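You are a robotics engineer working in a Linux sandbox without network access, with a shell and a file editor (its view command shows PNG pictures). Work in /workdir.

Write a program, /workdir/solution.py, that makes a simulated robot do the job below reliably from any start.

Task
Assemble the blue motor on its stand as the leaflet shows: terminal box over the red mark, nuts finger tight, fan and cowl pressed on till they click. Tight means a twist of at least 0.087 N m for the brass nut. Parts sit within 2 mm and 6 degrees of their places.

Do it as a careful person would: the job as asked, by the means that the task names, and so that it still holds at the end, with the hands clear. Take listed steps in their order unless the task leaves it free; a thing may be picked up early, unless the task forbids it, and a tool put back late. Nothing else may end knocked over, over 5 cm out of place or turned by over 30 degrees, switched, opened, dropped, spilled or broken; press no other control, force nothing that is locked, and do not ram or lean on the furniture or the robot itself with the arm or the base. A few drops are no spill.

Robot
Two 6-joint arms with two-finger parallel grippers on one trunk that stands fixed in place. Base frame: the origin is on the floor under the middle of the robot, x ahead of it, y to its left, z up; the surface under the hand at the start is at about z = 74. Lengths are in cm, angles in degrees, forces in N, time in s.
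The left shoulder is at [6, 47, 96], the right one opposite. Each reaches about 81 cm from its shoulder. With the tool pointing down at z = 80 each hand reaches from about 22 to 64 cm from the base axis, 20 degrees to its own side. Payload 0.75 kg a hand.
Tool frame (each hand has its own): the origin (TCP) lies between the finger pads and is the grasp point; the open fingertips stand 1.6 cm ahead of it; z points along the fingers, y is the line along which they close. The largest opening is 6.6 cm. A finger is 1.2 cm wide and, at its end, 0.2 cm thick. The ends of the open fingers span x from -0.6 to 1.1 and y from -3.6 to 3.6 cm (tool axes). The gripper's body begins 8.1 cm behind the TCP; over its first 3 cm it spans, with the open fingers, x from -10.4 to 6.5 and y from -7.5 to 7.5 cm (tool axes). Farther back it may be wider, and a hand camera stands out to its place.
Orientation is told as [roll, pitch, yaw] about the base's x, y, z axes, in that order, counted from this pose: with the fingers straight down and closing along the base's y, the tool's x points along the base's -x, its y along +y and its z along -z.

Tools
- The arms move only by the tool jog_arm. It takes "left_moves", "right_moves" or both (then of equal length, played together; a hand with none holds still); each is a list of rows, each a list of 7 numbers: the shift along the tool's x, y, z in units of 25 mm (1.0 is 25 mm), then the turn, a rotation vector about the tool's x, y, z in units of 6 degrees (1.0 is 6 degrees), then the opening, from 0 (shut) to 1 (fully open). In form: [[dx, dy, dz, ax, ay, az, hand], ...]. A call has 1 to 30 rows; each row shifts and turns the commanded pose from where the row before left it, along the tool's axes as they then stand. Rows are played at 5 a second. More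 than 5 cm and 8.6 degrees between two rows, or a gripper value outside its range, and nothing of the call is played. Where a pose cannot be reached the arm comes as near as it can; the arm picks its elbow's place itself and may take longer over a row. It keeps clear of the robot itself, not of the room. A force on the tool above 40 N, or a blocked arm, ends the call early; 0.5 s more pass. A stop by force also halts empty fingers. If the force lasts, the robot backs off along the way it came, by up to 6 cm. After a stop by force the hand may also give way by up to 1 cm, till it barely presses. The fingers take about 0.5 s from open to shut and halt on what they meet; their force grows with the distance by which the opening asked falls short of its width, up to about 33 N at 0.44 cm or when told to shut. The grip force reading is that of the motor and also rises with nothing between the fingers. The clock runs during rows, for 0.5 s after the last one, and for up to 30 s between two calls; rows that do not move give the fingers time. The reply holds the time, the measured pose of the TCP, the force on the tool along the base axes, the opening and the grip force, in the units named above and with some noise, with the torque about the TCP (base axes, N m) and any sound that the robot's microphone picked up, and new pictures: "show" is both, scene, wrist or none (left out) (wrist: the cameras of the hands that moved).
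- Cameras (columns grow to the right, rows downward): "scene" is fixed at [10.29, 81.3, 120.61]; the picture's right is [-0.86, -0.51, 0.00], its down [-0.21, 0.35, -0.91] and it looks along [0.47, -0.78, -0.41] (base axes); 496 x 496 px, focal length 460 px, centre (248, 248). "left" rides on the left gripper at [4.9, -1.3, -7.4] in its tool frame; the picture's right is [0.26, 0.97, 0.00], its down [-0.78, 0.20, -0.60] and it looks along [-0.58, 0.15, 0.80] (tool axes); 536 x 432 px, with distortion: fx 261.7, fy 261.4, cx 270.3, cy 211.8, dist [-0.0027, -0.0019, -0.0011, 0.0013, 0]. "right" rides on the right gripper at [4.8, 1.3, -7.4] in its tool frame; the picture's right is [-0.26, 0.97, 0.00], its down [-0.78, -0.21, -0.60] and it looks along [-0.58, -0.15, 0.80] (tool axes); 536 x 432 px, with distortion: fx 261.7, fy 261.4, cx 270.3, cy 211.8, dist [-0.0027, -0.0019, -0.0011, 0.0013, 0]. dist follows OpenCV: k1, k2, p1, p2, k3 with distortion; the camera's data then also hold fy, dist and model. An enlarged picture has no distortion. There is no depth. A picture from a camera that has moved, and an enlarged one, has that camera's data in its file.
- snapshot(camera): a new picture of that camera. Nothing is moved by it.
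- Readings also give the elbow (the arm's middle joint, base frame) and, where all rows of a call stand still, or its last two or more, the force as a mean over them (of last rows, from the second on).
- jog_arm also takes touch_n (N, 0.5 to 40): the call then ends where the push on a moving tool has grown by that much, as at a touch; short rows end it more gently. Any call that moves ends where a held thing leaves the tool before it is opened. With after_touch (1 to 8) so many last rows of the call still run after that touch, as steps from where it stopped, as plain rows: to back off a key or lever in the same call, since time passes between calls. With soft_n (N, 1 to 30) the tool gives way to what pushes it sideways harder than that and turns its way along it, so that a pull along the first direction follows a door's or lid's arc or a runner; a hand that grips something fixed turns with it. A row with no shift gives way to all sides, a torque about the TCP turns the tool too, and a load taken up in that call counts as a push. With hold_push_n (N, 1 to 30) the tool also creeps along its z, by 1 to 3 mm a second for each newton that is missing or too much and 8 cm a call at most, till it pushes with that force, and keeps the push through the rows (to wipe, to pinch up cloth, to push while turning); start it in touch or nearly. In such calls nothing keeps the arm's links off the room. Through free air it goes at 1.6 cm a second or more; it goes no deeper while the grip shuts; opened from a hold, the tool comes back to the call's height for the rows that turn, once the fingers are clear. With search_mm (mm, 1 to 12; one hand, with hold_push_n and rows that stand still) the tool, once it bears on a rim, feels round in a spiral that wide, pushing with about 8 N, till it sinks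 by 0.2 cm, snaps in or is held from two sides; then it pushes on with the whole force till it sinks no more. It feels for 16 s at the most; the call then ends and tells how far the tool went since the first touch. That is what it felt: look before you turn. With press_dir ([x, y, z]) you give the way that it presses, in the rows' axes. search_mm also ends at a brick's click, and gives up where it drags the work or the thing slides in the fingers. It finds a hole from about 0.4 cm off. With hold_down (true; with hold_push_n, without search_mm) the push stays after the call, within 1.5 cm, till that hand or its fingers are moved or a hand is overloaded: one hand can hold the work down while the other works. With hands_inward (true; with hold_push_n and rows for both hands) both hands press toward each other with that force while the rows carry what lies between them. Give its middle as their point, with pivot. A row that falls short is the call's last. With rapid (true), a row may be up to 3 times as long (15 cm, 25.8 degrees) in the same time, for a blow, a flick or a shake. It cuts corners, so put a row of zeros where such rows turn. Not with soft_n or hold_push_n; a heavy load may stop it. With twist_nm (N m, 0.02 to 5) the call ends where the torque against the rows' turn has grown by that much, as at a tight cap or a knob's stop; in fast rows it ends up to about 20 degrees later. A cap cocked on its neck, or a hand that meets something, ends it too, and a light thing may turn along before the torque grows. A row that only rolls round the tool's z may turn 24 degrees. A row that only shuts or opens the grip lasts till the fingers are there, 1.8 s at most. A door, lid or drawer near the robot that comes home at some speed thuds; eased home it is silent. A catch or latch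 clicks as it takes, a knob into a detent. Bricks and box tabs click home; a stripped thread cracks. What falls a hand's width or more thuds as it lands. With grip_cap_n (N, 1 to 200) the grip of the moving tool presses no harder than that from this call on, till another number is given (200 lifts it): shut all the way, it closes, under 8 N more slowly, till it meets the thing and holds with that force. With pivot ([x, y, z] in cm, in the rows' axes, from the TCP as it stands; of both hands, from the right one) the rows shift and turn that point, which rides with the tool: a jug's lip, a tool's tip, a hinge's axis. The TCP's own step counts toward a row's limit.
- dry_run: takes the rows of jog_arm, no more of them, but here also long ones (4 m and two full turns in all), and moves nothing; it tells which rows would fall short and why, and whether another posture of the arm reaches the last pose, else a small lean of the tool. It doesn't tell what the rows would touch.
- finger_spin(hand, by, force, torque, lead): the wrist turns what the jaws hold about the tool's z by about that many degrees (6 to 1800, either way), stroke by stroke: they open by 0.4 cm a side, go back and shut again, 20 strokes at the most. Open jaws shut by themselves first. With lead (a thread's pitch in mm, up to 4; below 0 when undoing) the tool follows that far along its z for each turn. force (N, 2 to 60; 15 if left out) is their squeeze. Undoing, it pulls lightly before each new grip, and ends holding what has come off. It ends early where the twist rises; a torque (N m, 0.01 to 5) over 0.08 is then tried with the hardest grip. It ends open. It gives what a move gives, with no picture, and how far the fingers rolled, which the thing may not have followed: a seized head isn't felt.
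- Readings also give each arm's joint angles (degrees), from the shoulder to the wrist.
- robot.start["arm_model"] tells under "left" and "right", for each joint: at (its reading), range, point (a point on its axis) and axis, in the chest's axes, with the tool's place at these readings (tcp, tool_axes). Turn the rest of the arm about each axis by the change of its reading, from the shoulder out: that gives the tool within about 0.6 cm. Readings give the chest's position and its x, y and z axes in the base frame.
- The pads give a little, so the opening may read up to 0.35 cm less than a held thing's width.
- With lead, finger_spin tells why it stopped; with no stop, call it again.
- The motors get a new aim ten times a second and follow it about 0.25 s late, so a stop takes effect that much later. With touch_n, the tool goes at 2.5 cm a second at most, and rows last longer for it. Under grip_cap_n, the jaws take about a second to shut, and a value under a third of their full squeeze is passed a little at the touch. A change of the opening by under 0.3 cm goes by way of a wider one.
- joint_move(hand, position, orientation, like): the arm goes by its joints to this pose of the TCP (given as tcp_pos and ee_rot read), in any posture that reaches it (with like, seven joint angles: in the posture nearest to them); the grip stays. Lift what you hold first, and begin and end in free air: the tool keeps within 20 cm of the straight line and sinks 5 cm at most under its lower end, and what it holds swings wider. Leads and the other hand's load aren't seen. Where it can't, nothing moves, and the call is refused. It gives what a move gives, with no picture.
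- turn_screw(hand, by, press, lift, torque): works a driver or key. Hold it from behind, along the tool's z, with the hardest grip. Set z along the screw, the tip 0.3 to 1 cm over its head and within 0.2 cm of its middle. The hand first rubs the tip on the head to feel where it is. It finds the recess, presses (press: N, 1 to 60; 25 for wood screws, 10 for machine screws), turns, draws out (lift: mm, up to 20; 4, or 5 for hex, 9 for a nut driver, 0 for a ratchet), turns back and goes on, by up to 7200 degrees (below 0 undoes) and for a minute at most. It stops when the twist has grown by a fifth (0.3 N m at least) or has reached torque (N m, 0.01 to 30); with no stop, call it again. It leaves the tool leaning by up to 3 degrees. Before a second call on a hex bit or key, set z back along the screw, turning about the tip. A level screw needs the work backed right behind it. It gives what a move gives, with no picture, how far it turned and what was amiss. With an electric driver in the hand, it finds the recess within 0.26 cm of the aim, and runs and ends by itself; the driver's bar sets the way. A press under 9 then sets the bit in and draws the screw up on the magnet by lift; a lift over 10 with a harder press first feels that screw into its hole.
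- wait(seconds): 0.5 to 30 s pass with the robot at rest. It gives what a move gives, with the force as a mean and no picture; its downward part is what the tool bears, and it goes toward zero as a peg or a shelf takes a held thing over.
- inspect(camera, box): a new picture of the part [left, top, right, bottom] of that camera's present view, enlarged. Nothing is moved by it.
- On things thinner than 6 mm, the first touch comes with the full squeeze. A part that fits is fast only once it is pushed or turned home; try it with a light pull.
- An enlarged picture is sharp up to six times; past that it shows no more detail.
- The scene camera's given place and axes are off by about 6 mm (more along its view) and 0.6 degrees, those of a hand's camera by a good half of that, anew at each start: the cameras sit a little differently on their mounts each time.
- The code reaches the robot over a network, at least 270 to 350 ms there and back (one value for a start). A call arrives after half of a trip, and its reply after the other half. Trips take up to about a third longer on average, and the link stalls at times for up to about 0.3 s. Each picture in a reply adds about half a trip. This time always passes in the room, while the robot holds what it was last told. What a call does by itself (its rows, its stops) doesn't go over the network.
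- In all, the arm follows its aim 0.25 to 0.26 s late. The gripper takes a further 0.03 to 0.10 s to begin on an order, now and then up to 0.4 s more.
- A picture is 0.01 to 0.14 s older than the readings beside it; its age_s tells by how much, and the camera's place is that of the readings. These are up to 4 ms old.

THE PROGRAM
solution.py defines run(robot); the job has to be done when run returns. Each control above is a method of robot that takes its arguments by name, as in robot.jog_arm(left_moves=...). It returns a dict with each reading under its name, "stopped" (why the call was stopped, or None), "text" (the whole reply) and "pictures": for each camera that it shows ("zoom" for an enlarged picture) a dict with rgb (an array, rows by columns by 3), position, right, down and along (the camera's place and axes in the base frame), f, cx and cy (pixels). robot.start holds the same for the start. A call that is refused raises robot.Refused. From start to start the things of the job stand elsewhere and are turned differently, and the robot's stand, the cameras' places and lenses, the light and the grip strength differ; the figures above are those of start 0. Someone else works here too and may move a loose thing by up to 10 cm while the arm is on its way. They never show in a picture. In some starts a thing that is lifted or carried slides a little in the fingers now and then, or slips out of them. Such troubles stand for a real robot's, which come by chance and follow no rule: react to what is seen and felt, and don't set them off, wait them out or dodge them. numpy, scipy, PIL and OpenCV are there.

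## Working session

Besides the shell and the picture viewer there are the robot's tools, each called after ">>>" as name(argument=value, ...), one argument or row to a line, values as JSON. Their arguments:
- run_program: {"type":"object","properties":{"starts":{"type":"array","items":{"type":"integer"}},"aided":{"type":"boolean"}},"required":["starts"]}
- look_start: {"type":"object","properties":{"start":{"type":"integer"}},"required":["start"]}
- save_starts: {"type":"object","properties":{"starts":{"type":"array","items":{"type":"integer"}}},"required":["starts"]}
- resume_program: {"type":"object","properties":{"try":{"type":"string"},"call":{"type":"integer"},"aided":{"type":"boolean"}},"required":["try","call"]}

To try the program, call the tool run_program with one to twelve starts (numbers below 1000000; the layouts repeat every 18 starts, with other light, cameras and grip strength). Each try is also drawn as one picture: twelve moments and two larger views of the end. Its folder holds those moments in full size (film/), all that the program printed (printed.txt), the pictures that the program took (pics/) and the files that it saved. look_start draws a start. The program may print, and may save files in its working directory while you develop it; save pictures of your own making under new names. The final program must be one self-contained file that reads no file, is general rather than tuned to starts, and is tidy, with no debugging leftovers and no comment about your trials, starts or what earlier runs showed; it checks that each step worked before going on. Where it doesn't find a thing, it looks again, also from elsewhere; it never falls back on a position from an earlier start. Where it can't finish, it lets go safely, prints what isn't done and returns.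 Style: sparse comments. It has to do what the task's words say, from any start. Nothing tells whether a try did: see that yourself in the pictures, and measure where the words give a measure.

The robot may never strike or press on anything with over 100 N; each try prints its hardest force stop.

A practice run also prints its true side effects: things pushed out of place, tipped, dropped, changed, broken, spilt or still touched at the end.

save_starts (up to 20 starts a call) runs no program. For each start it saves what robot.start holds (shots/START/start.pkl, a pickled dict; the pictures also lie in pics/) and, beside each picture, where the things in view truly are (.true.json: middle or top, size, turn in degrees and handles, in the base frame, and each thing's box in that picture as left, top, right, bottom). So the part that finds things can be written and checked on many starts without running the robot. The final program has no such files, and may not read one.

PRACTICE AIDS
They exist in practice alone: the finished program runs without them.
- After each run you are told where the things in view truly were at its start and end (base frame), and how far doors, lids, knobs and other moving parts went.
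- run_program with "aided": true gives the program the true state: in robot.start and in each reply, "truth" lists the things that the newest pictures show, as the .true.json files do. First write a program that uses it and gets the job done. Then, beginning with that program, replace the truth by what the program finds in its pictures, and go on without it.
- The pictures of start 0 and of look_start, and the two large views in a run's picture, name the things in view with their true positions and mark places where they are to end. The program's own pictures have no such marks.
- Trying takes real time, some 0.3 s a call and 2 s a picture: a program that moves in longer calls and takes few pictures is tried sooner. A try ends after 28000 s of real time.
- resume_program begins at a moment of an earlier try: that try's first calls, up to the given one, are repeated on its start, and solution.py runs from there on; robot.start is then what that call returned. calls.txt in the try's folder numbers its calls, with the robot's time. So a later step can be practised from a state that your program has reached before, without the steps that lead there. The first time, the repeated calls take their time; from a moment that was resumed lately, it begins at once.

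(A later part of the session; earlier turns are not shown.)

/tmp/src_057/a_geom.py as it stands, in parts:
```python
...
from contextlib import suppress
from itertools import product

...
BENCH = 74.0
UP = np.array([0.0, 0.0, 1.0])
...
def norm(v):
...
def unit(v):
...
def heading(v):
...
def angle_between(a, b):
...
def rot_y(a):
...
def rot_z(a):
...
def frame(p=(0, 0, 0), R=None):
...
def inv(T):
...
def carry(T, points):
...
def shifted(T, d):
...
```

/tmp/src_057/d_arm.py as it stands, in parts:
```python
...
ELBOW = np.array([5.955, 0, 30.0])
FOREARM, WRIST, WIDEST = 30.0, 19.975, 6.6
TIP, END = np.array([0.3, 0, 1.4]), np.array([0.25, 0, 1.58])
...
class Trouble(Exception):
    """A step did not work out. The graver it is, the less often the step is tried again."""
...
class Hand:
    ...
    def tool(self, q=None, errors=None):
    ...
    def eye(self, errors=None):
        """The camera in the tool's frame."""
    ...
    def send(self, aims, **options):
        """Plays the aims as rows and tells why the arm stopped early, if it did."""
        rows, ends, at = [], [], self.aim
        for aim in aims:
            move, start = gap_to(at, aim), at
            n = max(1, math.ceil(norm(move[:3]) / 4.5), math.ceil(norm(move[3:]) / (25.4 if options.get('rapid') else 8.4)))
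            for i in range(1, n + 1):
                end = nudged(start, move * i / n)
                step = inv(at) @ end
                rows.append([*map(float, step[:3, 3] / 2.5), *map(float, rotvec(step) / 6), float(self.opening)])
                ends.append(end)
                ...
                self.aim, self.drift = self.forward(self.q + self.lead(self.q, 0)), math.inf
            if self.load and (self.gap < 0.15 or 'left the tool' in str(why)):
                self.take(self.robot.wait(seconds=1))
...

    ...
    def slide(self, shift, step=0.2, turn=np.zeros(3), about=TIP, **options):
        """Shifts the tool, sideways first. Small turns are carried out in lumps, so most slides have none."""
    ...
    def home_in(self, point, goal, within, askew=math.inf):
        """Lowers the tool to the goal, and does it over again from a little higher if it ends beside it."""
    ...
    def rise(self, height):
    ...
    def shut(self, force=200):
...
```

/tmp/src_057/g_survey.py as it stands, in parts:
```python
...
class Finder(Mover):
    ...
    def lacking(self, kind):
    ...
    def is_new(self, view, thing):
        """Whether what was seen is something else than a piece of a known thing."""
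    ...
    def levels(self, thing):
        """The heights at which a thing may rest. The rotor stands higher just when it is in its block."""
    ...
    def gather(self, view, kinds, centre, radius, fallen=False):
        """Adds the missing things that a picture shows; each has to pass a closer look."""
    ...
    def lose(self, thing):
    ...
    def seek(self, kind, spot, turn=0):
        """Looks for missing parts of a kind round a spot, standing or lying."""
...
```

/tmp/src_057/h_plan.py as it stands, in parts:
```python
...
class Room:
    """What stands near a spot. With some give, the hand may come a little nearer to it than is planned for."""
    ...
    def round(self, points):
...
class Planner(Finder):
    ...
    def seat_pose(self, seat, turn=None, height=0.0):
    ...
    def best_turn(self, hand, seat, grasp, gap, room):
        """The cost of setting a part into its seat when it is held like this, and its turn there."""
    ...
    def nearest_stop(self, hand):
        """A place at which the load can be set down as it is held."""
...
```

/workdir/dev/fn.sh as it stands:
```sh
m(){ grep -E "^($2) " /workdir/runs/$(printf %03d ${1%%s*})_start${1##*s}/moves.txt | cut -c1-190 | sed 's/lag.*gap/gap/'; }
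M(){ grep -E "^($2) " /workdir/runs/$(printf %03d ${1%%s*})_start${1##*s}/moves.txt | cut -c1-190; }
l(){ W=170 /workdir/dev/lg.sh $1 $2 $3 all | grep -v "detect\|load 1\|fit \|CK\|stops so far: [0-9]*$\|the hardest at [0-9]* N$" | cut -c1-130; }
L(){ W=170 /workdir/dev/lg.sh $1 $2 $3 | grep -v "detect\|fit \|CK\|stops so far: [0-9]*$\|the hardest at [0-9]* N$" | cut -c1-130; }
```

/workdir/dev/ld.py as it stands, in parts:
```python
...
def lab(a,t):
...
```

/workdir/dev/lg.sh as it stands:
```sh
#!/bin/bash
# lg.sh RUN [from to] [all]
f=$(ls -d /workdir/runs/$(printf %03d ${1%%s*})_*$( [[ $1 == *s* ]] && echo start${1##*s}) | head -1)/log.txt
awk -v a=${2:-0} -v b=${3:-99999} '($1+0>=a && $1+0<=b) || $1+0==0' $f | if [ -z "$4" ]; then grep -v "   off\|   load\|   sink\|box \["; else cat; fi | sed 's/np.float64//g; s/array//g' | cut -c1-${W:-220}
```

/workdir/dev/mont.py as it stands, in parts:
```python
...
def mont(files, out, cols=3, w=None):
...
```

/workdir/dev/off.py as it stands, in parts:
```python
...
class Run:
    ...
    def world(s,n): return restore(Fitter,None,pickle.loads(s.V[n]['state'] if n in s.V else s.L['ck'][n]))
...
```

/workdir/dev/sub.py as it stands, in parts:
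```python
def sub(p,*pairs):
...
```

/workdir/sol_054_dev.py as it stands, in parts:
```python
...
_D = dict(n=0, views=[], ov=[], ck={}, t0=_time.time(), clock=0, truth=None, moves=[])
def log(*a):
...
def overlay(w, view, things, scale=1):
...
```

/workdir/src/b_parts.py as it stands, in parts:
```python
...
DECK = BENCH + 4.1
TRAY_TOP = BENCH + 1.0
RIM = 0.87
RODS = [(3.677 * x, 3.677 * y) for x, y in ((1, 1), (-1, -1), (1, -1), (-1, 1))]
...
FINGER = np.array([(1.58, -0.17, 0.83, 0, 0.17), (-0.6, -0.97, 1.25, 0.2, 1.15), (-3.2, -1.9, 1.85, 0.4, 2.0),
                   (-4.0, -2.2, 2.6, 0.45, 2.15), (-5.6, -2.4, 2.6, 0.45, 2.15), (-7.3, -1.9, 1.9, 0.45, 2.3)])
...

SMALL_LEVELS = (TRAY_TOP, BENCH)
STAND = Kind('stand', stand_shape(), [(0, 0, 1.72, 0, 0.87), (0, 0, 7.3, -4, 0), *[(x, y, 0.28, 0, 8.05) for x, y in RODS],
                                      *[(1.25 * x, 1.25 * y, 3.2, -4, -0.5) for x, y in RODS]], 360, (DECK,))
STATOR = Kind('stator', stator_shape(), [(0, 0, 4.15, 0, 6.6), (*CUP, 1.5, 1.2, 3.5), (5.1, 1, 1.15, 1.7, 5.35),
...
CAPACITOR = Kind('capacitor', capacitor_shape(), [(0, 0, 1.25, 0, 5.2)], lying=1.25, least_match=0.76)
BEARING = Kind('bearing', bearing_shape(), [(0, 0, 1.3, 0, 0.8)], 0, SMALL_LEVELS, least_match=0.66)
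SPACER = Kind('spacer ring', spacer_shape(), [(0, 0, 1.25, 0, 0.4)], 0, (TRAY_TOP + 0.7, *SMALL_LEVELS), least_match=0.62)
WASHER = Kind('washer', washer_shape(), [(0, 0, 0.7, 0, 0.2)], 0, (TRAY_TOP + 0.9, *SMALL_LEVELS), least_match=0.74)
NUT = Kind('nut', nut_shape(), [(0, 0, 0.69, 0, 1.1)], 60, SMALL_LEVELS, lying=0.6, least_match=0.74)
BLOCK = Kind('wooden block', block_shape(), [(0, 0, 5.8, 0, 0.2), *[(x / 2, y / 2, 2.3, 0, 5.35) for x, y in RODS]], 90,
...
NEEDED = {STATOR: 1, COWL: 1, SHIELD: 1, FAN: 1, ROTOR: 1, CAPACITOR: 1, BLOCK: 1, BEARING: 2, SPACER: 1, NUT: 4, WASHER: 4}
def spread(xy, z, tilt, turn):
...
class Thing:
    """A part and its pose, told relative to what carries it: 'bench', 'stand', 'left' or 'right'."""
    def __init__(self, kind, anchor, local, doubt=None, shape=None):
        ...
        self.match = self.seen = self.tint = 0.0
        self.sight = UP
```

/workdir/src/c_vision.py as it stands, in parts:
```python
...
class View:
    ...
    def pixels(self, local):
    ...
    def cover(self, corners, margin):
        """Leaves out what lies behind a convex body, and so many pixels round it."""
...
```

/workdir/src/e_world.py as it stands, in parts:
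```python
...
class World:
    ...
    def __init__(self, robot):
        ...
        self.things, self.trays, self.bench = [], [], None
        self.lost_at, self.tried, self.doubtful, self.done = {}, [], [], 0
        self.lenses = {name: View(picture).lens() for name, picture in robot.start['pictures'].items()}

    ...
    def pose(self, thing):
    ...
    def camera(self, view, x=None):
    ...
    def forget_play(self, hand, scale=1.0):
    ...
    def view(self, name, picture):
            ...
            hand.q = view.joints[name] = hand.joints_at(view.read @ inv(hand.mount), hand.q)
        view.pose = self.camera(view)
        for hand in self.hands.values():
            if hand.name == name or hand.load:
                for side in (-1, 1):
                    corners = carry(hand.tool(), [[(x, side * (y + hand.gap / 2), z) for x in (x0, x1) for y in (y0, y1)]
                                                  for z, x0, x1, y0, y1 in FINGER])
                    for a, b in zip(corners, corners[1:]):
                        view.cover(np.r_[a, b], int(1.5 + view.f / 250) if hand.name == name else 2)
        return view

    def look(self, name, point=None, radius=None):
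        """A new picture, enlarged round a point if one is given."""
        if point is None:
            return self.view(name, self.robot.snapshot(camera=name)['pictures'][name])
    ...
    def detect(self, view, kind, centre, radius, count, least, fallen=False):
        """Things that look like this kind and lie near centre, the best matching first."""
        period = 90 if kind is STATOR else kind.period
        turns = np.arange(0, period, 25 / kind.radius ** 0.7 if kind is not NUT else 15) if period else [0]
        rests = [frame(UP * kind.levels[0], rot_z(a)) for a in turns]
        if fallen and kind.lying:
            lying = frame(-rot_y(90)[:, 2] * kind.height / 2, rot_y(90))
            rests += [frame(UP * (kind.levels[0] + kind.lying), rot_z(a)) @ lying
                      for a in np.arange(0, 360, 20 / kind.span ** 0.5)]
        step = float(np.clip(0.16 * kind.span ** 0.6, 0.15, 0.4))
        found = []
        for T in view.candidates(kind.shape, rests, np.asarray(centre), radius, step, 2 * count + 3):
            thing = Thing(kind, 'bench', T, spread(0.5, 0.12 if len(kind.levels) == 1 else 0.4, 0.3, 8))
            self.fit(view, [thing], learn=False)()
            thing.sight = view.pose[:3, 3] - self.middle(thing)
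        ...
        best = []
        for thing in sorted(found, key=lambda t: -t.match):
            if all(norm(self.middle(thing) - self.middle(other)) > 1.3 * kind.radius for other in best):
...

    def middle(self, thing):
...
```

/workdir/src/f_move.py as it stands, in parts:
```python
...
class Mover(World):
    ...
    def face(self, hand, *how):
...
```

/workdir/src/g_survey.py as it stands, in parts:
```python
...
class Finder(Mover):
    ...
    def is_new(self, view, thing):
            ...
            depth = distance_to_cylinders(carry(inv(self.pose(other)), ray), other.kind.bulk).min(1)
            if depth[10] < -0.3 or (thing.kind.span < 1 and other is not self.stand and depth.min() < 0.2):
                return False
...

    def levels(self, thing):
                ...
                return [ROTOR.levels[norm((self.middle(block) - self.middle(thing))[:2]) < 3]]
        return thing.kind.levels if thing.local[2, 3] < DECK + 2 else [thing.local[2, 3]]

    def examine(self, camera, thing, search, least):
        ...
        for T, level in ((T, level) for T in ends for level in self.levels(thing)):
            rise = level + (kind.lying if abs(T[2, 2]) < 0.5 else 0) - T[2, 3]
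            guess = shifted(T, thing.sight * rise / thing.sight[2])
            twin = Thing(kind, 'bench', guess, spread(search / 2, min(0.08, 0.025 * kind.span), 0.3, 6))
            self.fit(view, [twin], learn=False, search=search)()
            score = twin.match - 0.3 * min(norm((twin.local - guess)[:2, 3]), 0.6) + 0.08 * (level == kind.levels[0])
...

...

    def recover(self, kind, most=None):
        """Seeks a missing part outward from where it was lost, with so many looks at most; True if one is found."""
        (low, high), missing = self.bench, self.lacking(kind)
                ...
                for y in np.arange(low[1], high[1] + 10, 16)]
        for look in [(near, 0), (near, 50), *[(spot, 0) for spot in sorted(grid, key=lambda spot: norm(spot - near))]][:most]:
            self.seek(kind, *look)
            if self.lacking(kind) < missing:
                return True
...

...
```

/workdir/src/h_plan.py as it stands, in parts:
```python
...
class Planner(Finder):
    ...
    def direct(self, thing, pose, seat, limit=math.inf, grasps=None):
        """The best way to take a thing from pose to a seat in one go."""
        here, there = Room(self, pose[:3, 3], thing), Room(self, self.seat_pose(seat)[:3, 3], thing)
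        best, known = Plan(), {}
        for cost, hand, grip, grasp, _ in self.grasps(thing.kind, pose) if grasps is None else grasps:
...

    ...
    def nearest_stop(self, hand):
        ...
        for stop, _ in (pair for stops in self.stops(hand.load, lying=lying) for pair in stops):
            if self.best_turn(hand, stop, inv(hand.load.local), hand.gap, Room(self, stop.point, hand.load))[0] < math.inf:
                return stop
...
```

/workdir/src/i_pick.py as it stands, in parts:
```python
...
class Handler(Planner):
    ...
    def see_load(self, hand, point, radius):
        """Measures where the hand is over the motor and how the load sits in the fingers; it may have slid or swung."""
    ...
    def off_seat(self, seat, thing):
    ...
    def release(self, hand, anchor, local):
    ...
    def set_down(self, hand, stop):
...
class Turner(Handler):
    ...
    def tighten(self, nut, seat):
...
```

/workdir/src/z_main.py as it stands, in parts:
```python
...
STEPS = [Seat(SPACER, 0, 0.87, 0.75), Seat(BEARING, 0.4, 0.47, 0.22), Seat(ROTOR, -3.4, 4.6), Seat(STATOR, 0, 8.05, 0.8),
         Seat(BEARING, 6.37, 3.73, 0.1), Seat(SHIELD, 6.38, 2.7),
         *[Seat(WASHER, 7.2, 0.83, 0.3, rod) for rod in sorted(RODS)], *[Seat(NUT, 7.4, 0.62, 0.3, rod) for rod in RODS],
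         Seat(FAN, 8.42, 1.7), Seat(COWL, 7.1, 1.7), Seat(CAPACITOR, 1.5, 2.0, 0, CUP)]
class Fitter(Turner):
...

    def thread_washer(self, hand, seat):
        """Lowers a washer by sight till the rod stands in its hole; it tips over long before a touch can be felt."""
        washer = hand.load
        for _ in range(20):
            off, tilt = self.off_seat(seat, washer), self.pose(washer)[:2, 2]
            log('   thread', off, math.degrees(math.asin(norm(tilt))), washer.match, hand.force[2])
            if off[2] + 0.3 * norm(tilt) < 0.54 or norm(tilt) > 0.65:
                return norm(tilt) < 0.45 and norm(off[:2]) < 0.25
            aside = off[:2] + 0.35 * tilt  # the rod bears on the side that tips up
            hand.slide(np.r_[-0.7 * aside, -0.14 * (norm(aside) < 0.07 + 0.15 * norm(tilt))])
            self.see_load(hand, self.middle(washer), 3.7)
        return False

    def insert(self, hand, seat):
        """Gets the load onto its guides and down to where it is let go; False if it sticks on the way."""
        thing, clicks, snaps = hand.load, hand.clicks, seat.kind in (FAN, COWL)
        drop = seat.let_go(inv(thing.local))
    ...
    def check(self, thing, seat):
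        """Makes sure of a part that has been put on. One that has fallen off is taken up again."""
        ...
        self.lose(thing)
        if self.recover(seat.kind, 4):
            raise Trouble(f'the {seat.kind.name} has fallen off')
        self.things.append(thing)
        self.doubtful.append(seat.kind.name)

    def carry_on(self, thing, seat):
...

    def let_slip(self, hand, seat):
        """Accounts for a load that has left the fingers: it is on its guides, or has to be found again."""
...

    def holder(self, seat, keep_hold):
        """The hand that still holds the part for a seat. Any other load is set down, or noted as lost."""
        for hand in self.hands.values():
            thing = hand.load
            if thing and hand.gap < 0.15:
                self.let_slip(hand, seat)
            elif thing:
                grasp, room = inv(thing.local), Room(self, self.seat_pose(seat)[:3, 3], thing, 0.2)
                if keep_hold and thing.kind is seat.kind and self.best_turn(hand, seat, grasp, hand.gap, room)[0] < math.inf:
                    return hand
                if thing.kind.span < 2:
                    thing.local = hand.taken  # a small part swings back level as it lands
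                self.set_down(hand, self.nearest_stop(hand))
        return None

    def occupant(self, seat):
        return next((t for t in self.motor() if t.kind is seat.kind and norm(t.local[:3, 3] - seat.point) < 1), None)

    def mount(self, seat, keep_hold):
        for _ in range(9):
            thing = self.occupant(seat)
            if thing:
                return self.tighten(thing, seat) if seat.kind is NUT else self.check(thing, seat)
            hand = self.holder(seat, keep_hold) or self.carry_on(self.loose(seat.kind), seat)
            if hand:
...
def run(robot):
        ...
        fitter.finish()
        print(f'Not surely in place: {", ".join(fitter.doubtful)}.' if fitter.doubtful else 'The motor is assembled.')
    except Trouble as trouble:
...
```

```bash
cd /workdir && python dev/ov.py 59s216 454,476 2 750
```

```text
2
```

View /tmp/a.png

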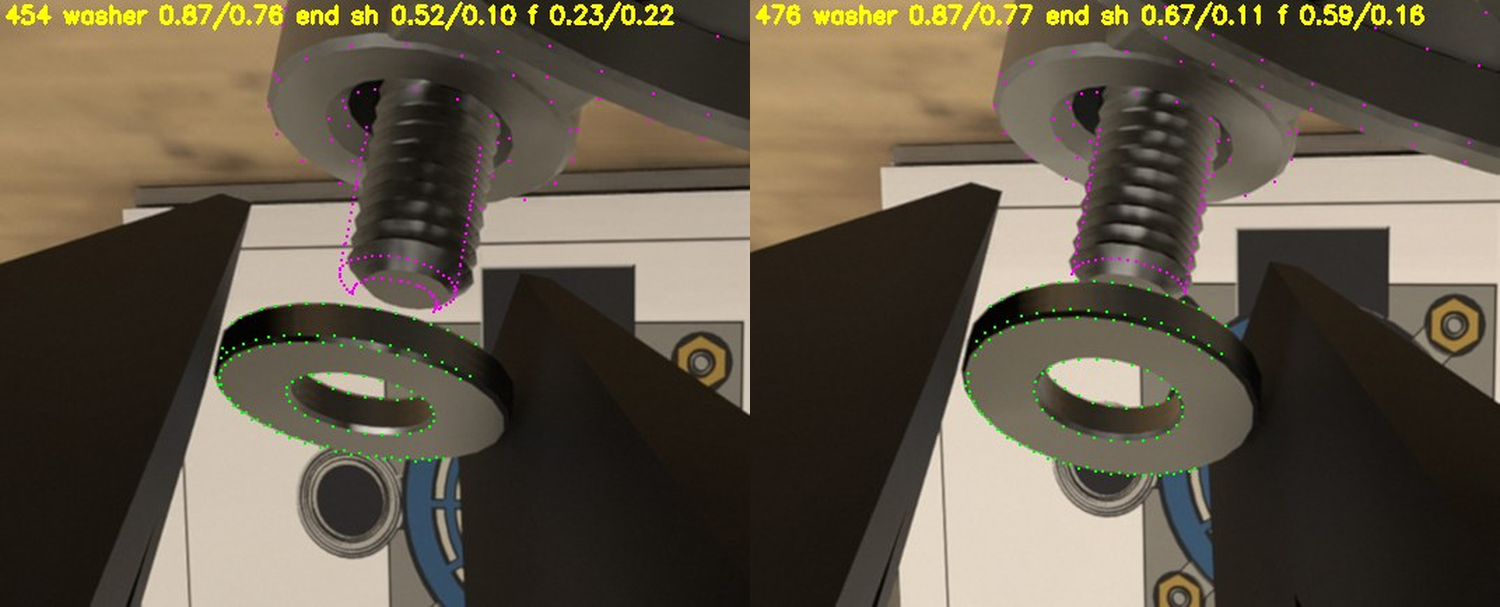

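```bash
cd /workdir && for r in 040 041 046 047 048 051 053; do d=$(ls -d runs/${r}_* | head -1); echo "$r $(grep -m1 'WASHER: \[Grip' $d/solution.py | cut -c1-140)"; done; for r in 040 041 046 048; do grep -h "gap .* for 1\.[23][0-9]" runs/${r}_*/log.txt | head -4 | tr '\n' ';'; echo; done; cat dev/t90.py | head -30
```

```text
040          WASHER: [Grip((0, 0, 0.1), 1.4, -0.45)],
041          WASHER: [Grip((0, 0, 0.1), 1.36, -0.45)],
046          WASHER: [Grip((0, 0, 0.1), 1.36, -0.45)],
047          WASHER: [Grip((0, 0, 0.1), 1.36, -0.45), Grip((0, 0, 0.1), 1.36, 0, 0.1, leans=LEANS[:8], ahead=0.6, cost=2)],
048          WASHER: [Grip((0, 0, 0.1), 1.36, -0.45, force=7),
051          WASHER: [Grip((0, 0, 0.1), 1.36, -0.45, force=7),
053          WASHER: [Grip((0, 0, 0.1), 1.36, -0.45, force=7),

343 gap 1.18 for 1.36;374 gap 1.20 for 1.36;412 gap 1.18 for 1.36;443 gap 1.23 for 1.36;
434 gap 1.25 for 1.36;461 gap 1.20 for 1.36;493 gap 1.25 for 1.36;528 gap 1.25 for 1.36;
359 gap 1.31 for 1.36;387 gap 1.28 for 1.36;434 gap 1.28 for 1.36;462 gap 1.31 for 1.36;
import pickle,sys,numpy as np
np.set_printoptions(precision=3,suppress=True)
for f in sys.argv[1:]:
    O=pickle.load(open('/tmp/rep_%s.pkl'%f,'rb')); F=np.array([s[-1] for n,s in O if s[-1,7]<.53 and abs(s[-1,4])<4])
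    print(f,'shield',np.mean([s[0,9] for n,s in O]).round(2))
    for lo,hi in((0,6),(6,22),(22,50)):
        k=(F[:,8]>=lo)&(F[:,8]<hi); print('  L',lo,k.sum(),'new',F[k,1:4].mean(0),F[k,1:3].std(0),'old',F[k,5:8].mean(0),F[k,5:7].std(0))
    for n,s in O:
        k=np.nonzero(np.abs(s[:,4]-s[0,4])>3.5)[0]
        if len(k): print('   ',n[-3:],int(s[k[0],0]),'L%d'%s[0,8],*['(%d,%d,%d t%d)'%(*(100*r[1:4]),r[4]) for r in s[k[0]-1:k[0]+1]],'old (%d,%d,%d)'%tuple(100*s[k[0],5:8]))
```

```bash
cd /workdir && grep "CK" runs/057_start234/log.txt | sed -n '/step 6/,/step 8/p' | cut -c1-40 | head -8; cat > dev/x40.py <<'EOF'
def tr():
    return [t['centre'] for t in _D['truth'] if 'washer' in t['name'] and t['centre'][2] > 85.5]
def see(w, hand, seat, tag):
    washer = hand.load; R = rot_z(-heading(w.middle(washer) - hand.shoulder))
    w.see_load(hand, w.middle(washer), 3.7); a = R @ w.off_seat(seat, washer)
    log('BOTH', tag, a, 'tilt', np.degrees(R @ w.pose(washer)[:3, 2])[:2].round(0), washer.local[[0, 2], 3], tr(), (R @ hand.force).round(0), hand.gap)
    return a
def experiment(robot, w):
    hand = next(h for h in w.hands.values() if h.load)
    seat = STEPS[w.done]; washer = hand.load
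    R = rot_z(-heading(w.middle(washer) - hand.shoulder))
    w.forget_play(hand)
    see(w, hand, seat, 'start'); log('BOTH rod', w.seat_pose(seat)[:3, 3])
    hand.shut(200); see(w, hand, seat, 'hard')
    for u, v in ((0.13, 0), (0.0, 0), (0.28, 0), (0.13, 0.12), (-0.1, 0)):
        hand.rise(1.0); see(w, hand, seat, 'up')
        goal = shifted(hand.tool(), R.T @ [u, v, 1.03] - w.off_seat(seat, washer))
        hand.home_in(washer.local[:3, 3], goal, 0.05)
        off = see(w, hand, seat, 'AIM %.2f %.2f' % (u, v))
        for k in range(7):
            if off[2] < 0.45 or hand.force[2] > 6: break
            hand.slide(np.r_[0, 0, -0.14]); off = see(w, hand, seat, k)
EOF
python build.py dev/x40.py 57s234 426
```

```text
371 === CK step 6 washer real 700 cpu 80
390 === CK hover real 731 cpu 82 clock 7
398 === CK leg real 745 cpu 84 clock 807
400 === CK step 7 washer real 748 cpu 84
426 === CK hover real 790 cpu 86 clock 8
462 === CK step 7 washer real 874 cpu 95
464 === CK step 7 washer real 878 cpu 95
493 === CK hover real 920 cpu 98 clock 9
2366 lines
```

>>> resume_program(
  try="057_start234",
  call=426,
  aided=true,
)

```text
start 234: the program ran to its end; ended at 1039 s after 122 calls; force stops 0; side effects: mo washer is still touched; picture: runs/060_start234/film.png
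truly, at the start (base frame, cm): rotor middle [72.8, 35.4, 76.0], turned 0.0 degrees; spacer ring middle [52.2, 39.9, 75.9], turned -94.0 degrees; ball bearing middle [51.4, 33.9, 75.4], turned -94.0 degrees; ball bearing middle [50.9, 28.0, 75.4], turned -94.0 degrees; stator middle [64.6, -4.9, 77.3], turned 96.0 degrees; end shield middle [61.3, -21.4, 75.1], turned -104.0 degrees; run capacitor middle [48.5, 17.4, 76.6], turned 70.0 degrees; tie rod washer middle [56.1, 40.8, 76.0], turned -94.0 degrees; tie rod washer middle [55.7, 36.0, 76.0], turned -94.0 degrees; tie rod washer middle [55.4, 31.2, 76.0], turned -94.0 degrees; cooling fan middle [74.3, 40.5, 75.0], turned -65.0 degrees; fan cowl middle [48.4, -18.2, 76.1], turned -112.0 degrees; brass nut middle [48.2, 39.7, 75.5], turned -107.0 degrees; brass nut middle [46.3, 25.4, 75.5], turned 108.0 degrees; brass nut middle [47.1, 33.3, 75.5], turned 111.0 degrees; brass nut middle [46.9, 30.0, 75.5], turned -94.0 degrees
truly, at the end (base frame, cm): rotor middle [59.6, 7.9, 81.5], turned 7.0 degrees; spacer ring middle [59.5, 8.0, 78.3], turned -152.0 degrees; ball bearing middle [59.6, 8.0, 84.9], turned -60.0 degrees; ball bearing middle [59.6, 8.0, 78.9], turned -137.0 degrees; stator middle [58.7, 6.5, 81.4], turned -90.0 degrees; end shield middle [59.6, 7.9, 85.4], turned -90.0 degrees; run capacitor middle [48.5, 17.4, 76.6], turned 70.0 degrees; tie rod washer middle [56.0, 40.8, 76.0], turned -94.0 degrees; tie rod washer middle [63.2, 11.7, 85.4], turned -153.0 degrees; tie rod washer middle [63.1, 4.5, 86.2], turned 141.0 degrees; cooling fan middle [74.5, 40.4, 75.0], turned -64.0 degrees; fan cowl middle [48.4, -18.2, 76.1], turned -112.0 degrees; brass nut middle [48.1, 39.7, 75.5],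 turned -107.0 degrees; brass nut middle [46.3, 25.4, 75.5], turned 109.0 degrees; brass nut middle [47.1, 33.3, 75.5], turned 111.0 degrees; brass nut middle [46.8, 29.9, 75.5], turned -94.0 degrees
```

```bash
cd /workdir; grep "BOTH\|Error" runs/060_start234/log.txt | sed 's/BOTH//; s/  */ /g; s/\[ /[/g; s/0\././g' | cut -c1-150
```

```text
427 start [-.06 -.09 1.04] tilt [. .] [.54 1.31] [[63.1, 4.2, 86.6]] [15. -. -1.] 1.31
427 rod [63.36 4.45 85.3 ]
429 hard [-.06 -.1 1.11] tilt [. .] [.54 1.32] [[63.1, 4.2, 86.6]] [2. . -2.] 1.26
431 up [-.07 -.17 2.23] tilt [. .] [.54 1.32] [[63.0, 4.2, 87.8]] [-1. 1. -4.] 1.26
442 AIM .13 .00 [.09 -.06 1.07] tilt [-2. .] [.53 1.33] [[63.2, 4.2, 86.6]] [4. -. -1.] 1.26
444 0 [.14 -.04 1.02] tilt [-2. .] [.53 1.33] [[63.3, 4.2, 86.5]] [14. -. -1.] 1.26
446 1 [.1 -.03 .77] tilt [-2. .] [.52 1.34] [[63.2, 4.2, 86.3]] [14. . -.] 1.26
448 2 [.09 .04 .52] tilt [-2. .] [.52 1.35] [[63.2, 4.3, 86.0]] [8. -. -1.] 1.26
450 3 [.07 .02 .4 ] tilt [-2. .] [.52 1.35] [[63.2, 4.3, 85.9]] [17. -. -1.] 1.26
452 up [-.03 -.02 1.15] tilt [-2. .] [.51 1.36] [[63.1, 4.3, 86.7]] [1. . -4.] 1.26
462 AIM .00 .00 [-.02 -.07 1.07] tilt [-4. 1.] [.51 1.37] [[63.1, 4.3, 86.6]] [2. -. -.] 1.26
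464 0 [.03 -. 1. ] tilt [-4. 1.] [.51 1.37] [[63.1, 4.3, 86.5]] [1. -. .] 1.26
466 1 [-.02 -.01 .8 ] tilt [-4. 1.] [.5 1.38] [[63.1, 4.3, 86.3]] [1. -. -.] 1.26
468 2 [.01 .01 .68] tilt [-4. 1.] [.5 1.4] [[63.1, 4.3, 86.2]] [11. . 1.] 1.26
470 3 [.07 .05 .63] tilt [-5. 1.] [.49 1.41] [[63.2, 4.3, 86.2]] [12. -1. 2.] 1.26
472 4 [.1 .05 .62] tilt [-5. 1.] [.49 1.42] [[63.2, 4.3, 86.1]] [11. 1. 2.] 1.26
474 5 [.14 .04 .59] tilt [-5. 1.] [.48 1.43] [[63.2, 4.3, 86.1]] [8. 1. 2.] 1.26
476 6 [.17 .04 .4 ] tilt [-6. 1.] [.48 1.43] [[63.2, 4.3, 86.0]] [9. -. 3.] 1.26
478 up [.09 -.06 1.37] tilt [-6. 1.] [.47 1.43] [[63.1, 4.3, 86.9]] [8. -. -4.] 1.26
483 AIM .28 .00 [.3 -.04 1.11] tilt [-7. 1.] [.47 1.44] [[63.3, 4.2, 86.6]] [9. . .] 1.26
485 0 [.23 -.01 .83] tilt [-7. 1.] [.47 1.45] [[63.2, 4.2, 86.4]] [6. -. .] 1.26
487 1 [.21 -.01 .65] tilt [-7. 1.] [.46 1.46] [[63.2, 4.3, 86.2]] [7. -. 1.] 1.26
489 2 [.22 .03 .47] tilt [-8. 1.] [.46 1.46] [[63.2, 4.3, 86.0]] [7. 1. 1.] 1.26
491 3 [.22 .04 .39] tilt [-8. .] [.46 1.47] [[63.2, 4.3, 85.9]] [6. . 2.] 1.26
493 up [.17 -.03 1.2 ] tilt [-8. 1.] [.45 1.47] [[63.1, 4.3, 86.7]] [1. . -4.] 1.26
498 AIM .13 .12 [.1 .07 1.19] tilt [-8. 1.] [.45 1.48] [[63.1, 4.4, 86.7]] [1. -1. -4.] 1.26
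500 0 [.13 .08 1.16] tilt [-9. 1.] [.45 1.48] [[63.2, 4.4, 86.7]] [14. 1. -2.] 1.26
502 1 [.1 .07 1.02] tilt [-9. 1.] [.45 1.48] [[63.1, 4.4, 86.5]] [12. -1. -1.] 1.26
504 2 [.17 .11 1.08] tilt [-9. 1.] [.45 1.48] [[63.2, 4.4, 86.6]] [9. . -1.] 1.26
506 3 [.08 .09 .83] tilt [-9. 1.] [.45 1.49] [[63.1, 4.4, 86.4]] [5. -1. -.] 1.26
508 4 [.07 .09 .73] tilt [-9. 1.] [.44 1.5 ] [[63.1, 4.5, 86.2]] [9. -. .] 1.26
510 5 [.1 .1 .68] tilt [-1. 1.] [.44 1.5 ] [[63.1, 4.4, 86.2]] [8. -. 1.] 1.26
512 6 [.15 .09 .63] tilt [-1. 1.] [.44 1.51] [[63.2, 4.4, 86.2]] [6. . 3.] 1.26
514 up [.06 .05 1.48] tilt [-1. 1.] [.44 1.51] [[63.1, 4.5, 87.0]] [2. -. -4.] 1.26
534 AIM -.10 .00 [-.13 -.04 .93] tilt [-13. 1.] [.43 1.51] [[62.8, 4.5, 86.4]] [-11. -1. 1.] 1.25
536 0 [-.11 -.02 .87] tilt [-13. 1.] [.43 1.51] [[62.8, 4.5, 86.4]] [-1. -1. 2.] 1.25
538 1 [-.03 .03 .78] tilt [-13. 1.] [.43 1.52] [[62.9, 4.5, 86.3]] [-12. -1. 2.] 1.25
540 2 [-. .05 .73] tilt [-13. 2.] [.43 1.53] [[63.0, 4.5, 86.2]] [-7. -1. 2.] 1.25
542 3 [.04 .09 .68] tilt [-13. 1.] [.43 1.53] [[63.0, 4.5, 86.2]] [-7. . 2.] 1.25
544 4 [.08 .11 .65] tilt [-14. 1.] [.42 1.54] [[63.1, 4.5, 86.2]] [-6. . 3.] 1.25
546 5 [.12 .1 .65] tilt [-13. 1.] [.42 1.54] [[63.1, 4.5, 86.2]] [-6. -. 4.] 1.25
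548 6 [.16 .09 .65] tilt [-14. 1.] [.42 1.55] [[63.1, 4.5, 86.2]] [-8. -. 4.] 1.25
```

```bash
cd /workdir
cat > /tmp/e.py <<'EOF'
exec(open('/workdir/dev/sub.py').read())
import re
s=open('/workdir/src/z_main.py').read()
a=s.index('    def thread_washer'); b=s.index('    def insert')
s=s[:a]+'''    def thread_washer(self, hand, seat):
        """Lowers a washer by sight till the rod stands in its hole."""
        washer = hand.load
        sight = unit(self.middle(washer) - carry(hand.tool(), hand.eye()[:3, 3]))[:2]
        hand.shut()  # held gently it would tip over on the rod; held hard all the way it would creep out
        for _ in range(16):
            self.see_load(hand, self.middle(washer), 3.2)
            off, tilt = self.off_seat(seat, washer), norm(self.pose(washer)[:2, 2])
            aside = off[:2] - 0.19 * norm(sight) * sight  # seen from low down it seems further off than it is
            log('   thread', np.r_[aside, off[2]], math.degrees(math.asin(tilt)), washer.match, hand.force[2])
            if off[2] + 0.2 * tilt < 0.52 or tilt > 0.5:
                break
            hand.slide(np.r_[-0.7 * aside, -0.14 * (norm(aside) < 0.1 and hand.force[2] < 7)])
        return off[2] < 0.68 and tilt < 0.45 and norm(aside) < 0.2

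'''+s[b:]
open('/workdir/src/z_main.py','w').write(s)
sub('e_world.py','''        view.pose = self.camera(view)
        for hand in self.hands.values():
            if hand.name == name or hand.load:
                for side in (-1, 1):
                    corners = carry(hand.tool(), [[(x, side * (y + hand.gap / 2), z) for x in (x0, x1) for y in (y0, y1)]
                                                  for z, x0, x1, y0, y1 in FINGER])
                    for a, b in zip(corners, corners[1:]):
                        view.cover(np.r_[a, b], int(1.5 + view.f / 250) if hand.name == name else 2)
        return view
''','''            for side in (-1, 1):
                corners = np.array([[(x, side * (y + hand.gap / 2), z) for x in (x0, x1) for y in (y0, y1)]
                                    for z, x0, x1, y0, y1 in FINGER])
                uv = view.pixels(carry(inv(hand.eye()), corners))
                for a, b in zip(uv, uv[1:]):
                    cv2.fillConvexPoly(view.free, cv2.convexHull(np.r_[a, b].astype(np.int32)), 0)
            view.free = cv2.erode(view.free, np.ones((2 * int(1.5 + view.f / 250) + 1,) * 2, np.uint8))
        view.pose = self.camera(view)
        return view
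''')
EOF
python /tmp/e.py; cp /tmp/src_057/c_vision.py /tmp/src_057/f_move.py src/; diff -q src /tmp/src_057; . dev/fn.sh; M 57s213 "48[4-9]|49[0-9]" | cut -c1-40; grep -A3 "^49[0-9] .*\(heard\|TROUBLE\)" runs/057_start213/log.txt | cut -c1-100 | head -8;  python dev/raw.py 57s213 494,500 2 600
```

```text
Files src/b_parts.py and /tmp/src_057/b_parts.py differ
Files src/e_world.py and /tmp/src_057/e_world.py differ
Files src/i_pick.py and /tmp/src_057/i_pick.py differ
Files src/z_main.py and /tmp/src_057/z_main.py differ
484 l rows 3 tcp [39.19 36.85 77.49] lag
485 l rows 3 tcp [39.41 36.78 77.44] lag
486 l rows 3 tcp [39.29 36.83 77.38] lag
487 l rows 3 tcp [39.14 36.85 77.32] lag
488 l rows 1 tcp [39.1  36.83 77.31] lag
491 l rows 8 tcp [39.12 36.67 91.56] lag
493 l rows 3 tcp [33.34 36.64 92.46] lag
499 l rows 10 tcp [35.46 41.08 92.49] la
490 TROUBLE the washer has slipped
490 === CK step 9 washer real 832 cpu 80 clock 869.70
493   ! jog_arm heard: thud
495   detect washer [([30.6, 32.5, 75.3], 0.92)] 0.2s
500   detect washer [([31.1, 36.2, 75.2], 0.91)] 0.1s
501   detect washer [([31.1, 36.2, 75.2], 0.91)] 0.1s
```

View /tmp/a.png

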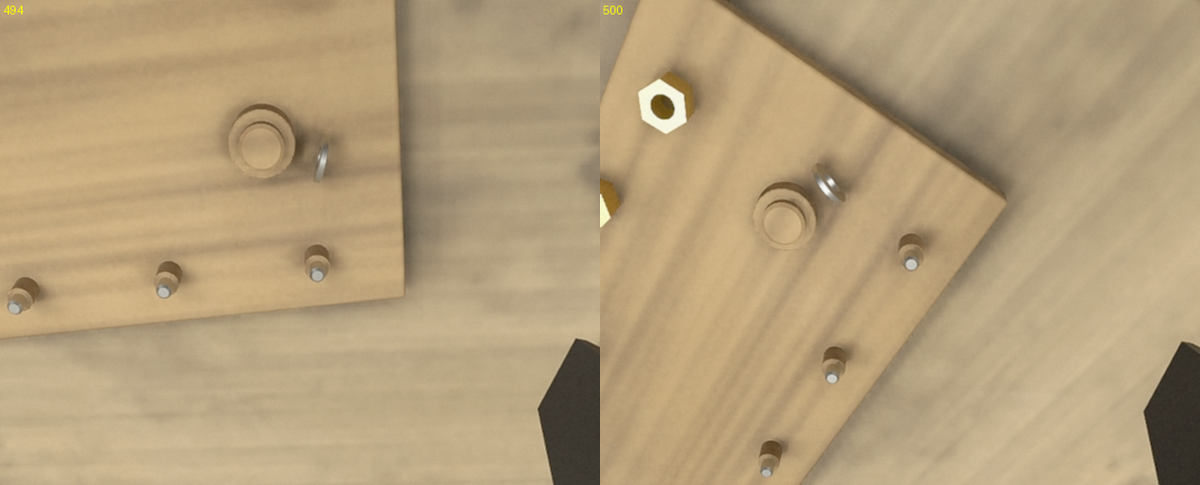

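```bash
cd /workdir && . dev/fn.sh; m 57s213 "48[6-9]|49[0-3]"; l 57s213 478 492 | cut -c1-110 | tail -9; for x in "57s209 88|89" "57s209 20[3-7]" "53s96 36[0-3]" "53s96 41[89]|420" "57s234 46[0-6]"; do set -- $x; m $1 "$2" | cut -c1-60; done; python dev/wz.py 57s213:483
```

```text
486 l rows 3 tcp [39.29 36.83 77.38] gap 2.34 F [ 3. -0.  1.] M [0.08 0.21 0.01] 
487 l rows 3 tcp [39.14 36.85 77.32] gap 2.34 F [ 3. -1.  1.] M [ 0.03  0.18 -0.02] 
488 l rows 1 tcp [39.1  36.83 77.31] gap 1.18 F [ 2. -1.  0.] M [-0.01  0.01 -0.08] 
491 l rows 8 tcp [39.12 36.67 91.56] gap 0.06 F [-1. -0. -4.] M [-0.05 -0.23  0.  ] 
493 l rows 3 tcp [33.34 36.64 92.46] gap 6.59 F [ 5. -2. -1.] M [-0.09 -0.19  0.04] 
482    off [ 0.2   0.05 -0.66] [-0.17 -0.61  0.11] 2.90
483    off [-0.    0.03 -0.31] [-0.19 -0.68  0.11] 2.00
484    off [-0.08 -0.03 -0.14] [-0.16 -0.5   0.11] 3.60
485    off [-0.33 -0.02 -0.08] [0.05 0.07 0.12] 2.50
486    off [-0.2  -0.03 -0.02] [ 0.03 -0.04  0.01] 1.20
487    off [-0.04 -0.01  0.04] [-0.01 -0.22  0.02] 1.20
488 gap 1.18 for 1.36
489   ! jog_arm stopped in row 4 (left hand): the held thing left the tool; the commanded pose is now the meas
490 TROUBLE the washer has slipped
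89 l rows 1 tcp [49.55 13.1  82.82] gap 4.00 F [ 1. -1. -2.]
203 l rows 1 tcp [37.19 30.47 76.99] gap 2.43 F [-4.  2.  2.
206 l rows 7 tcp [37.35 30.41 91.96] gap 0.00 F [ 0.  0. -4.
362 l rows 2 tcp [46.65 38.79 91.95] gap 0.00 F [ 2.  0. -4.
420 l rows 5 tcp [47.32 25.45 92.19] gap 6.60 F [ 9. -4. -2.
465 l rows 1 tcp [63.08  4.44 96.55] gap 2.00 F [12. -9. -0.
466 l rows 7 tcp [63.05  4.41 98.72] gap 2.00 F [ 1. -1. -4.Traceback (most recent call last):
  File "/workdir/dev/wz.py", line 13, in <module>
    mont(ims,'/tmp/a.png',6,230)
    ~~~~^^^^^^^^^^^^^^^^^^^^^^^^
  File "/workdir/dev/mont.py", line 6, in mont
    W=max(i.width for i in ims); H=max(i.height for i in ims)
ValueError: max() iterable argument is empty
```

```bash
cd /workdir && grep -l "Not surely" runs/05[3457]_*/printed.txt | while read f; do echo $f $(cat $f | tail -1); done; grep -h "gap .* for 1\.36" runs/05[3457]_*/log.txt | awk '{print $3}' | sort | uniq -c | tr '\n' ';' | tr -s ' '; echo; for k in "spacer ring" bearing rotor stator "end shield" fan cowl capacitor; do echo "$k: $(grep -h "SITS $k 0" runs/05[457]_*/log.txt | sed "s/.*SITS $k 0 //" | awk '{print $1}' | sort -n | head -9 | tr '\n' ' ')"; done; grep -h "gap 0\.[01]" runs/05[3457]_*/moves.txt | sed 's/.*gap \(....\).*/\1/' | sort | uniq -c | tr '\n' ';' | tr -s ' '
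```

```text
runs/055_start157/printed.txt Not surely in place: washer.
runs/057_start234/printed.txt Not surely in place: washer.
 1 1.18; 2 1.20; 4 1.21; 27 1.22; 13 1.23; 9 1.24; 11 1.25; 8 1.26; 8 1.27; 6 1.28; 25 1.29; 32 1.30; 7 1.31; 6 1.32; 8 1.33;
spacer ring: 0.00 0.00 0.29 0.30 0.31 0.33 0.83 0.84 0.86 
bearing: 0.83 0.87 0.89 0.90 0.90 0.90 0.91 0.91 0.91 
rotor: 0.43 0.51 0.58 0.60 0.62 0.64 0.65 0.66 0.67 
stator: 0.37 0.40 0.64 0.69 0.69 0.70 0.70 0.70 0.70 
end shield: 0.00 0.50 0.54 0.58 0.59 0.59 0.59 0.59 0.60 
fan: 0.75 0.76 0.76 0.77 0.77 0.78 0.80 0.80 0.81 
cowl: 0.75 0.77 0.78 0.78 0.78 0.80 0.80 0.81 0.81 
capacitor: 0.84 0.85 0.86 0.87 0.88 0.88 0.89 0.90 0.91 
 17 0.00; 1 0.06;
```

```bash
cd /workdir && cat > /tmp/e.py <<'EOF'
exec(open('/workdir/dev/sub.py').read())
sub('b_parts.py','''[(0, 0, 1.72, 0, 0.87), (0, 0, 7.3, -4, 0), *[(x, y, 0.28, 0, 8.05) for x, y in RODS],
                                      *[(1.25 * x, 1.25 * y, 3.2, -4, -0.5) for x, y in RODS]], 360, (DECK,))''',
'''[(0, 0, 1.72, 0, RIM), (0, 0, 5.2, -4, 0), (0, 0, 7.3, -4, -0.7),
                                      *[(x, y, 0.28, 0, 8.05) for x, y in RODS],
                                      *[(1.25 * x, 1.25 * y, 3.2, -4, -0.7) for x, y in RODS]], 360, (DECK,))''',
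"0, SMALL_LEVELS, least_match=0.66)","0, SMALL_LEVELS, 1.3, least_match=0.66)",
"*SMALL_LEVELS), least_match=0.62)","*SMALL_LEVELS), 1.25,\n              least_match=0.62)",
"*SMALL_LEVELS), least_match=0.74)","*SMALL_LEVELS), 0.68, least_match=0.74)",
"60, SMALL_LEVELS, lying=0.6,","60, SMALL_LEVELS, 0.6,",
"SMALL_LEVELS = (TRAY_TOP, BENCH)\n","SMALL_LEVELS = (TRAY_TOP, BENCH)\nLEDGES = (DECK - 0.7, DECK - 0.25, DECK, DECK + 7.2)  # where a small part may come to lie on the stand and the motor\n",
'''        self.sight = UP
''','''        self.sight = UP

    def level(self):
        """The height of what a loose part rests on."""
        return self.local[2, 3] - self.kind.lying * norm(self.local[:2, 2])

    def leans(self):
        return self.kind.span < 2 and 0.05 < self.local[2, 2] < 0.995
''')
sub('e_world.py','''        """Things that look like this kind and lie near centre, the best matching first."""
''','''        """Things that look like this kind and lie near centre, the best matching first."""
        level = centre[2] if centre[2] in LEDGES else kind.levels[0]
''','''        rests = [frame(UP * kind.levels[0], rot_z(a)) for a in turns]
        if fallen and kind.lying:
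            lying = frame(-rot_y(90)[:, 2] * kind.height / 2, rot_y(90))
            rests += [frame(UP * (kind.levels[0] + kind.lying), rot_z(a)) @ lying
                      for a in np.arange(0, 360, 20 / kind.span ** 0.5)]
''','''        rests = [frame(UP * level, rot_z(a)) for a in turns]
        for tilt in ((22, 45, 68, 90) if kind.span < 2 else (90,)) * (fallen and kind.lying > 0):
            tilted = frame(np.array([-kind.height / 2, 0, kind.lying]) * math.sin(math.radians(tilt)), rot_y(tilt))
            rests += [frame(UP * level, rot_z(a)) @ tilted for a in np.arange(0, 360, 1800 / tilt / kind.span ** 0.5)]
''','''            thing = Thing(kind, 'bench', T, spread(0.5, 0.12 if len(kind.levels) == 1 else 0.4, 0.3, 8))
''','''            thing = Thing(kind, 'bench', T)
            thing.doubt = spread(0.5, 0.12 if len(kind.levels) == 1 else 0.4, 12 if thing.leans() else 0.3, 8)
''',"key=lambda t: -t.match):","key=lambda t: 0.05 * t.leans() - t.match):",
"self.lost_at, self.tried, self.doubtful, self.done = {}, [], [], 0","self.lost_at, self.tried, self.done = {}, [], 0")
sub('g_survey.py',"(thing.kind.span < 1 and other is not self.stand and depth.min() < 0.2)","(thing.kind.span < 1 and other.anchor != 'stand' and depth.min() < 0.2)",
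'''        return thing.kind.levels if thing.local[2, 3] < DECK + 2 else [thing.local[2, 3]]
''','''        return [level for level in LEDGES if abs(level - thing.level()) < 0.9] or thing.kind.levels
''','''            rise = level + (kind.lying if abs(T[2, 2]) < 0.5 else 0) - T[2, 3]
            guess = shifted(T, thing.sight * rise / thing.sight[2])
            twin = Thing(kind, 'bench', guess, spread(search / 2, min(0.08, 0.025 * kind.span), 0.3, 6))
''','''            guess = shifted(T, thing.sight * (level - Thing(kind, 'bench', T).level()) / thing.sight[2])
            twin = Thing(kind, 'bench', guess, spread(search / 2, min(0.08, 0.025 * kind.span), 0.3, 6))
            if thing.leans():
                twin.doubt = spread(search / 2, 0.12, 6, 6)
''','''    def recover(self, kind, most=None):
''','''    def seek_on_stand(self, kind):
        centre = self.pose(self.stand)[:3, 3]
        for hand in self.hands.values():
            with suppress(Trouble):
                if self.lacking(kind):
                    self.face(hand, centre, 24, -10)
                for level in (LEDGES[1], LEDGES[3]):
                    if self.lacking(kind):
                        spot = np.r_[centre[:2], level]
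                        self.gather(self.look(hand.name, spot, 8), [kind], spot, 8, True)

    def recover(self, kind, most=None):
''','''        for look in [(near, 0), (near, 50), *[(spot, 0) for spot in sorted(grid, key=lambda spot: norm(spot - near))]][:most]:
            self.seek(kind, *look)
''','''        looks = [partial(self.seek, kind, spot) for spot in sorted([near] + grid, key=lambda spot: norm(spot - near))]
        looks.insert(1, partial(self.seek, kind, near, 50))
        if kind.span < 2:
            looks.insert(0 if norm(near[:2] - self.pose(self.stand)[:2, 3]) < 9 else 4, partial(self.seek_on_stand, kind))
        for look in looks[:most]:
            look()
''')
sub('a_geom.py',"from itertools","from functools import partial\nfrom itertools")
sub('d_arm.py',"(self.gap < 0.15 or","(self.gap < SHUT or","FOREARM, WRIST, WIDEST = 30.0, 19.975, 6.6","FOREARM, WRIST, WIDEST, SHUT = 30.0, 19.975, 6.6, 0.03")
s=open('/workdir/src/z_main.py').read()
a=s.index('    def let_slip'); b=s.index('    def occupant')
s=s[:a]+'''    def holder(self, seat, keep_hold):
        """The hand that still holds the part for a seat. Any other load is set down, or noted as lost."""
        for hand in filter(lambda hand: hand.load, self.hands.values()):
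            thing, slipped = hand.load, hand.gap < hand.grip.width - 0.45
            wanted, room = thing.kind is seat.kind, Room(self, self.seat_pose(seat)[:3, 3], thing, 0.2)
            if wanted and slipped and norm(self.off_seat(seat, thing)[:2]) < 1.5:
                self.release(hand, 'stand', frame(seat.point, rot_z(seat.turns[0])))  # it may be on its guides
            elif hand.gap < SHUT:
                hand.load = None
                self.lose(thing)
                self.recover(thing.kind, 3)
            elif wanted and keep_hold and not slipped and self.best_turn(hand, seat, inv(thing.local), hand.gap, room)[0] < math.inf:
                return hand
            else:
                if thing.kind.span < 2:
                    thing.local = hand.taken  # a small part swings back level as it lands
                self.set_down(hand, self.nearest_stop(hand))
        return None

'''+s[b:]
open('/workdir/src/z_main.py','w').write(s)
sub('z_main.py','''            thing = self.occupant(seat)
            if thing:
                return self.tighten(thing, seat) if seat.kind is NUT else self.check(thing, seat)
            hand = self.holder(seat, keep_hold) or self''','''            hand, thing = self.holder(seat, keep_hold), self.occupant(seat)
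            if thing:
                return self.tighten(thing, seat) if seat.kind is NUT else self.check(thing, seat)
            hand = hand or self''',
'''        if self.recover(seat.kind, 4):
            raise Trouble(f'the {seat.kind.name} has fallen off')
        self.things.append(thing)
        self.doubtful.append(seat.kind.name)
''','''        if self.recover(seat.kind):
            raise Trouble(f'the {seat.kind.name} has fallen off')
        self.things.append(thing)
        raise Trouble(f'the {seat.kind.name} is not seen in its place', 5)
''',"""print(f'Not surely in place: {", ".join(fitter.doubtful)}.' if fitter.doubtful else 'The motor is assembled.')""","print('The motor is assembled.')")
sub('h_plan.py',"Room(self, stop.point, hand.load))[0]","Room(self, stop.point, hand.load, 0.2))[0]",
"        here, there = Room(self, pose[:3, 3], thing), Room(self, self.seat_pose(seat)[:3, 3], thing)\n","        here = Room(self, pose[:3, 3], thing, 0.2 * (pose[2, 3] > LEDGES[0] - 0.3))\n        there = Room(self, self.seat_pose(seat)[:3, 3], thing)\n")
EOF
python /tmp/e.py; cat > dev/t93.py <<'EOF'
"""t93 run kind level n1,n2.. : fallen detection on saved pictures"""
exec(open('/workdir/dev/off.py').read())
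a=sys.argv[1:]; R=Run('%03d_start%s'%(int(a[0].split('s')[0]),a[0].split('s')[1])); kind=globals()[a[1]]; ims=[]
for n in eval('[%s]'%a[3]):
    if n not in R.V: continue
    w=R.world(n); v=R.view(w,n); lev=eval(a[2]); ray=v.pose[:3,:3]@np.r_[(v.size/2-v.centre)/v.f,1]; c=v.pose[:3,3]+ray*(lev-v.pose[2,3])/ray[2]; c[2]=lev
    w.things=[t for t in w.things if not(t.kind is kind and t.anchor=='stand' and kind is SPACER)]
    t0=time.time(); F=w.detect(v,kind,c,8,NEEDED[kind]+2,kind.least_match-.15,True)
    print(n,'%.1fs'%(time.time()-t0),[(w.middle(t).round(1).tolist(),round(angle_between(t.local[:3,2],UP)),round(t.match,2),round(t.tint,2),round(float(t.seen),1)) for t in F if w.is_new(v,t)])
    ims.append(lab(overlay(w,v,F),n))
mont(ims[:9],'/tmp/a.png',3,450)
EOF
python dev/t93.py 57s209 SPACER 'LEDGES[1]' 131,165,378; python dev/t93.py 57s213 WASHER BENCH '*range(494,512)'
```

```text
131 0.4s [([50.9, 14.4, 79.2], 20, 0.51, 0.75, 1.0)]
165 0.4s []
378 0.4s [([52.3, 14.8, 78.5], 24, 0.77, 0.97, 0.7)]
494 0.3s []
495 0.4s []
496 0.4s []
497 0.4s [([51.9, 20.8, 76.2], 40, 0.88, 0.6, 1.0)]
498 0.3s []
500 0.4s []
501 0.4s []
502 0.4s []
503 0.4s [([52.4, 21.4, 76.1], 45, 0.9, 0.6, 1.0)]
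504 0.2s []
506 0.3s []
507 0.4s []
508 0.5s [([29.2, 38.4, 76.5], 86, 0.62, 0.6, 1.0)]
509 0.4s []
510 0.3s []
```

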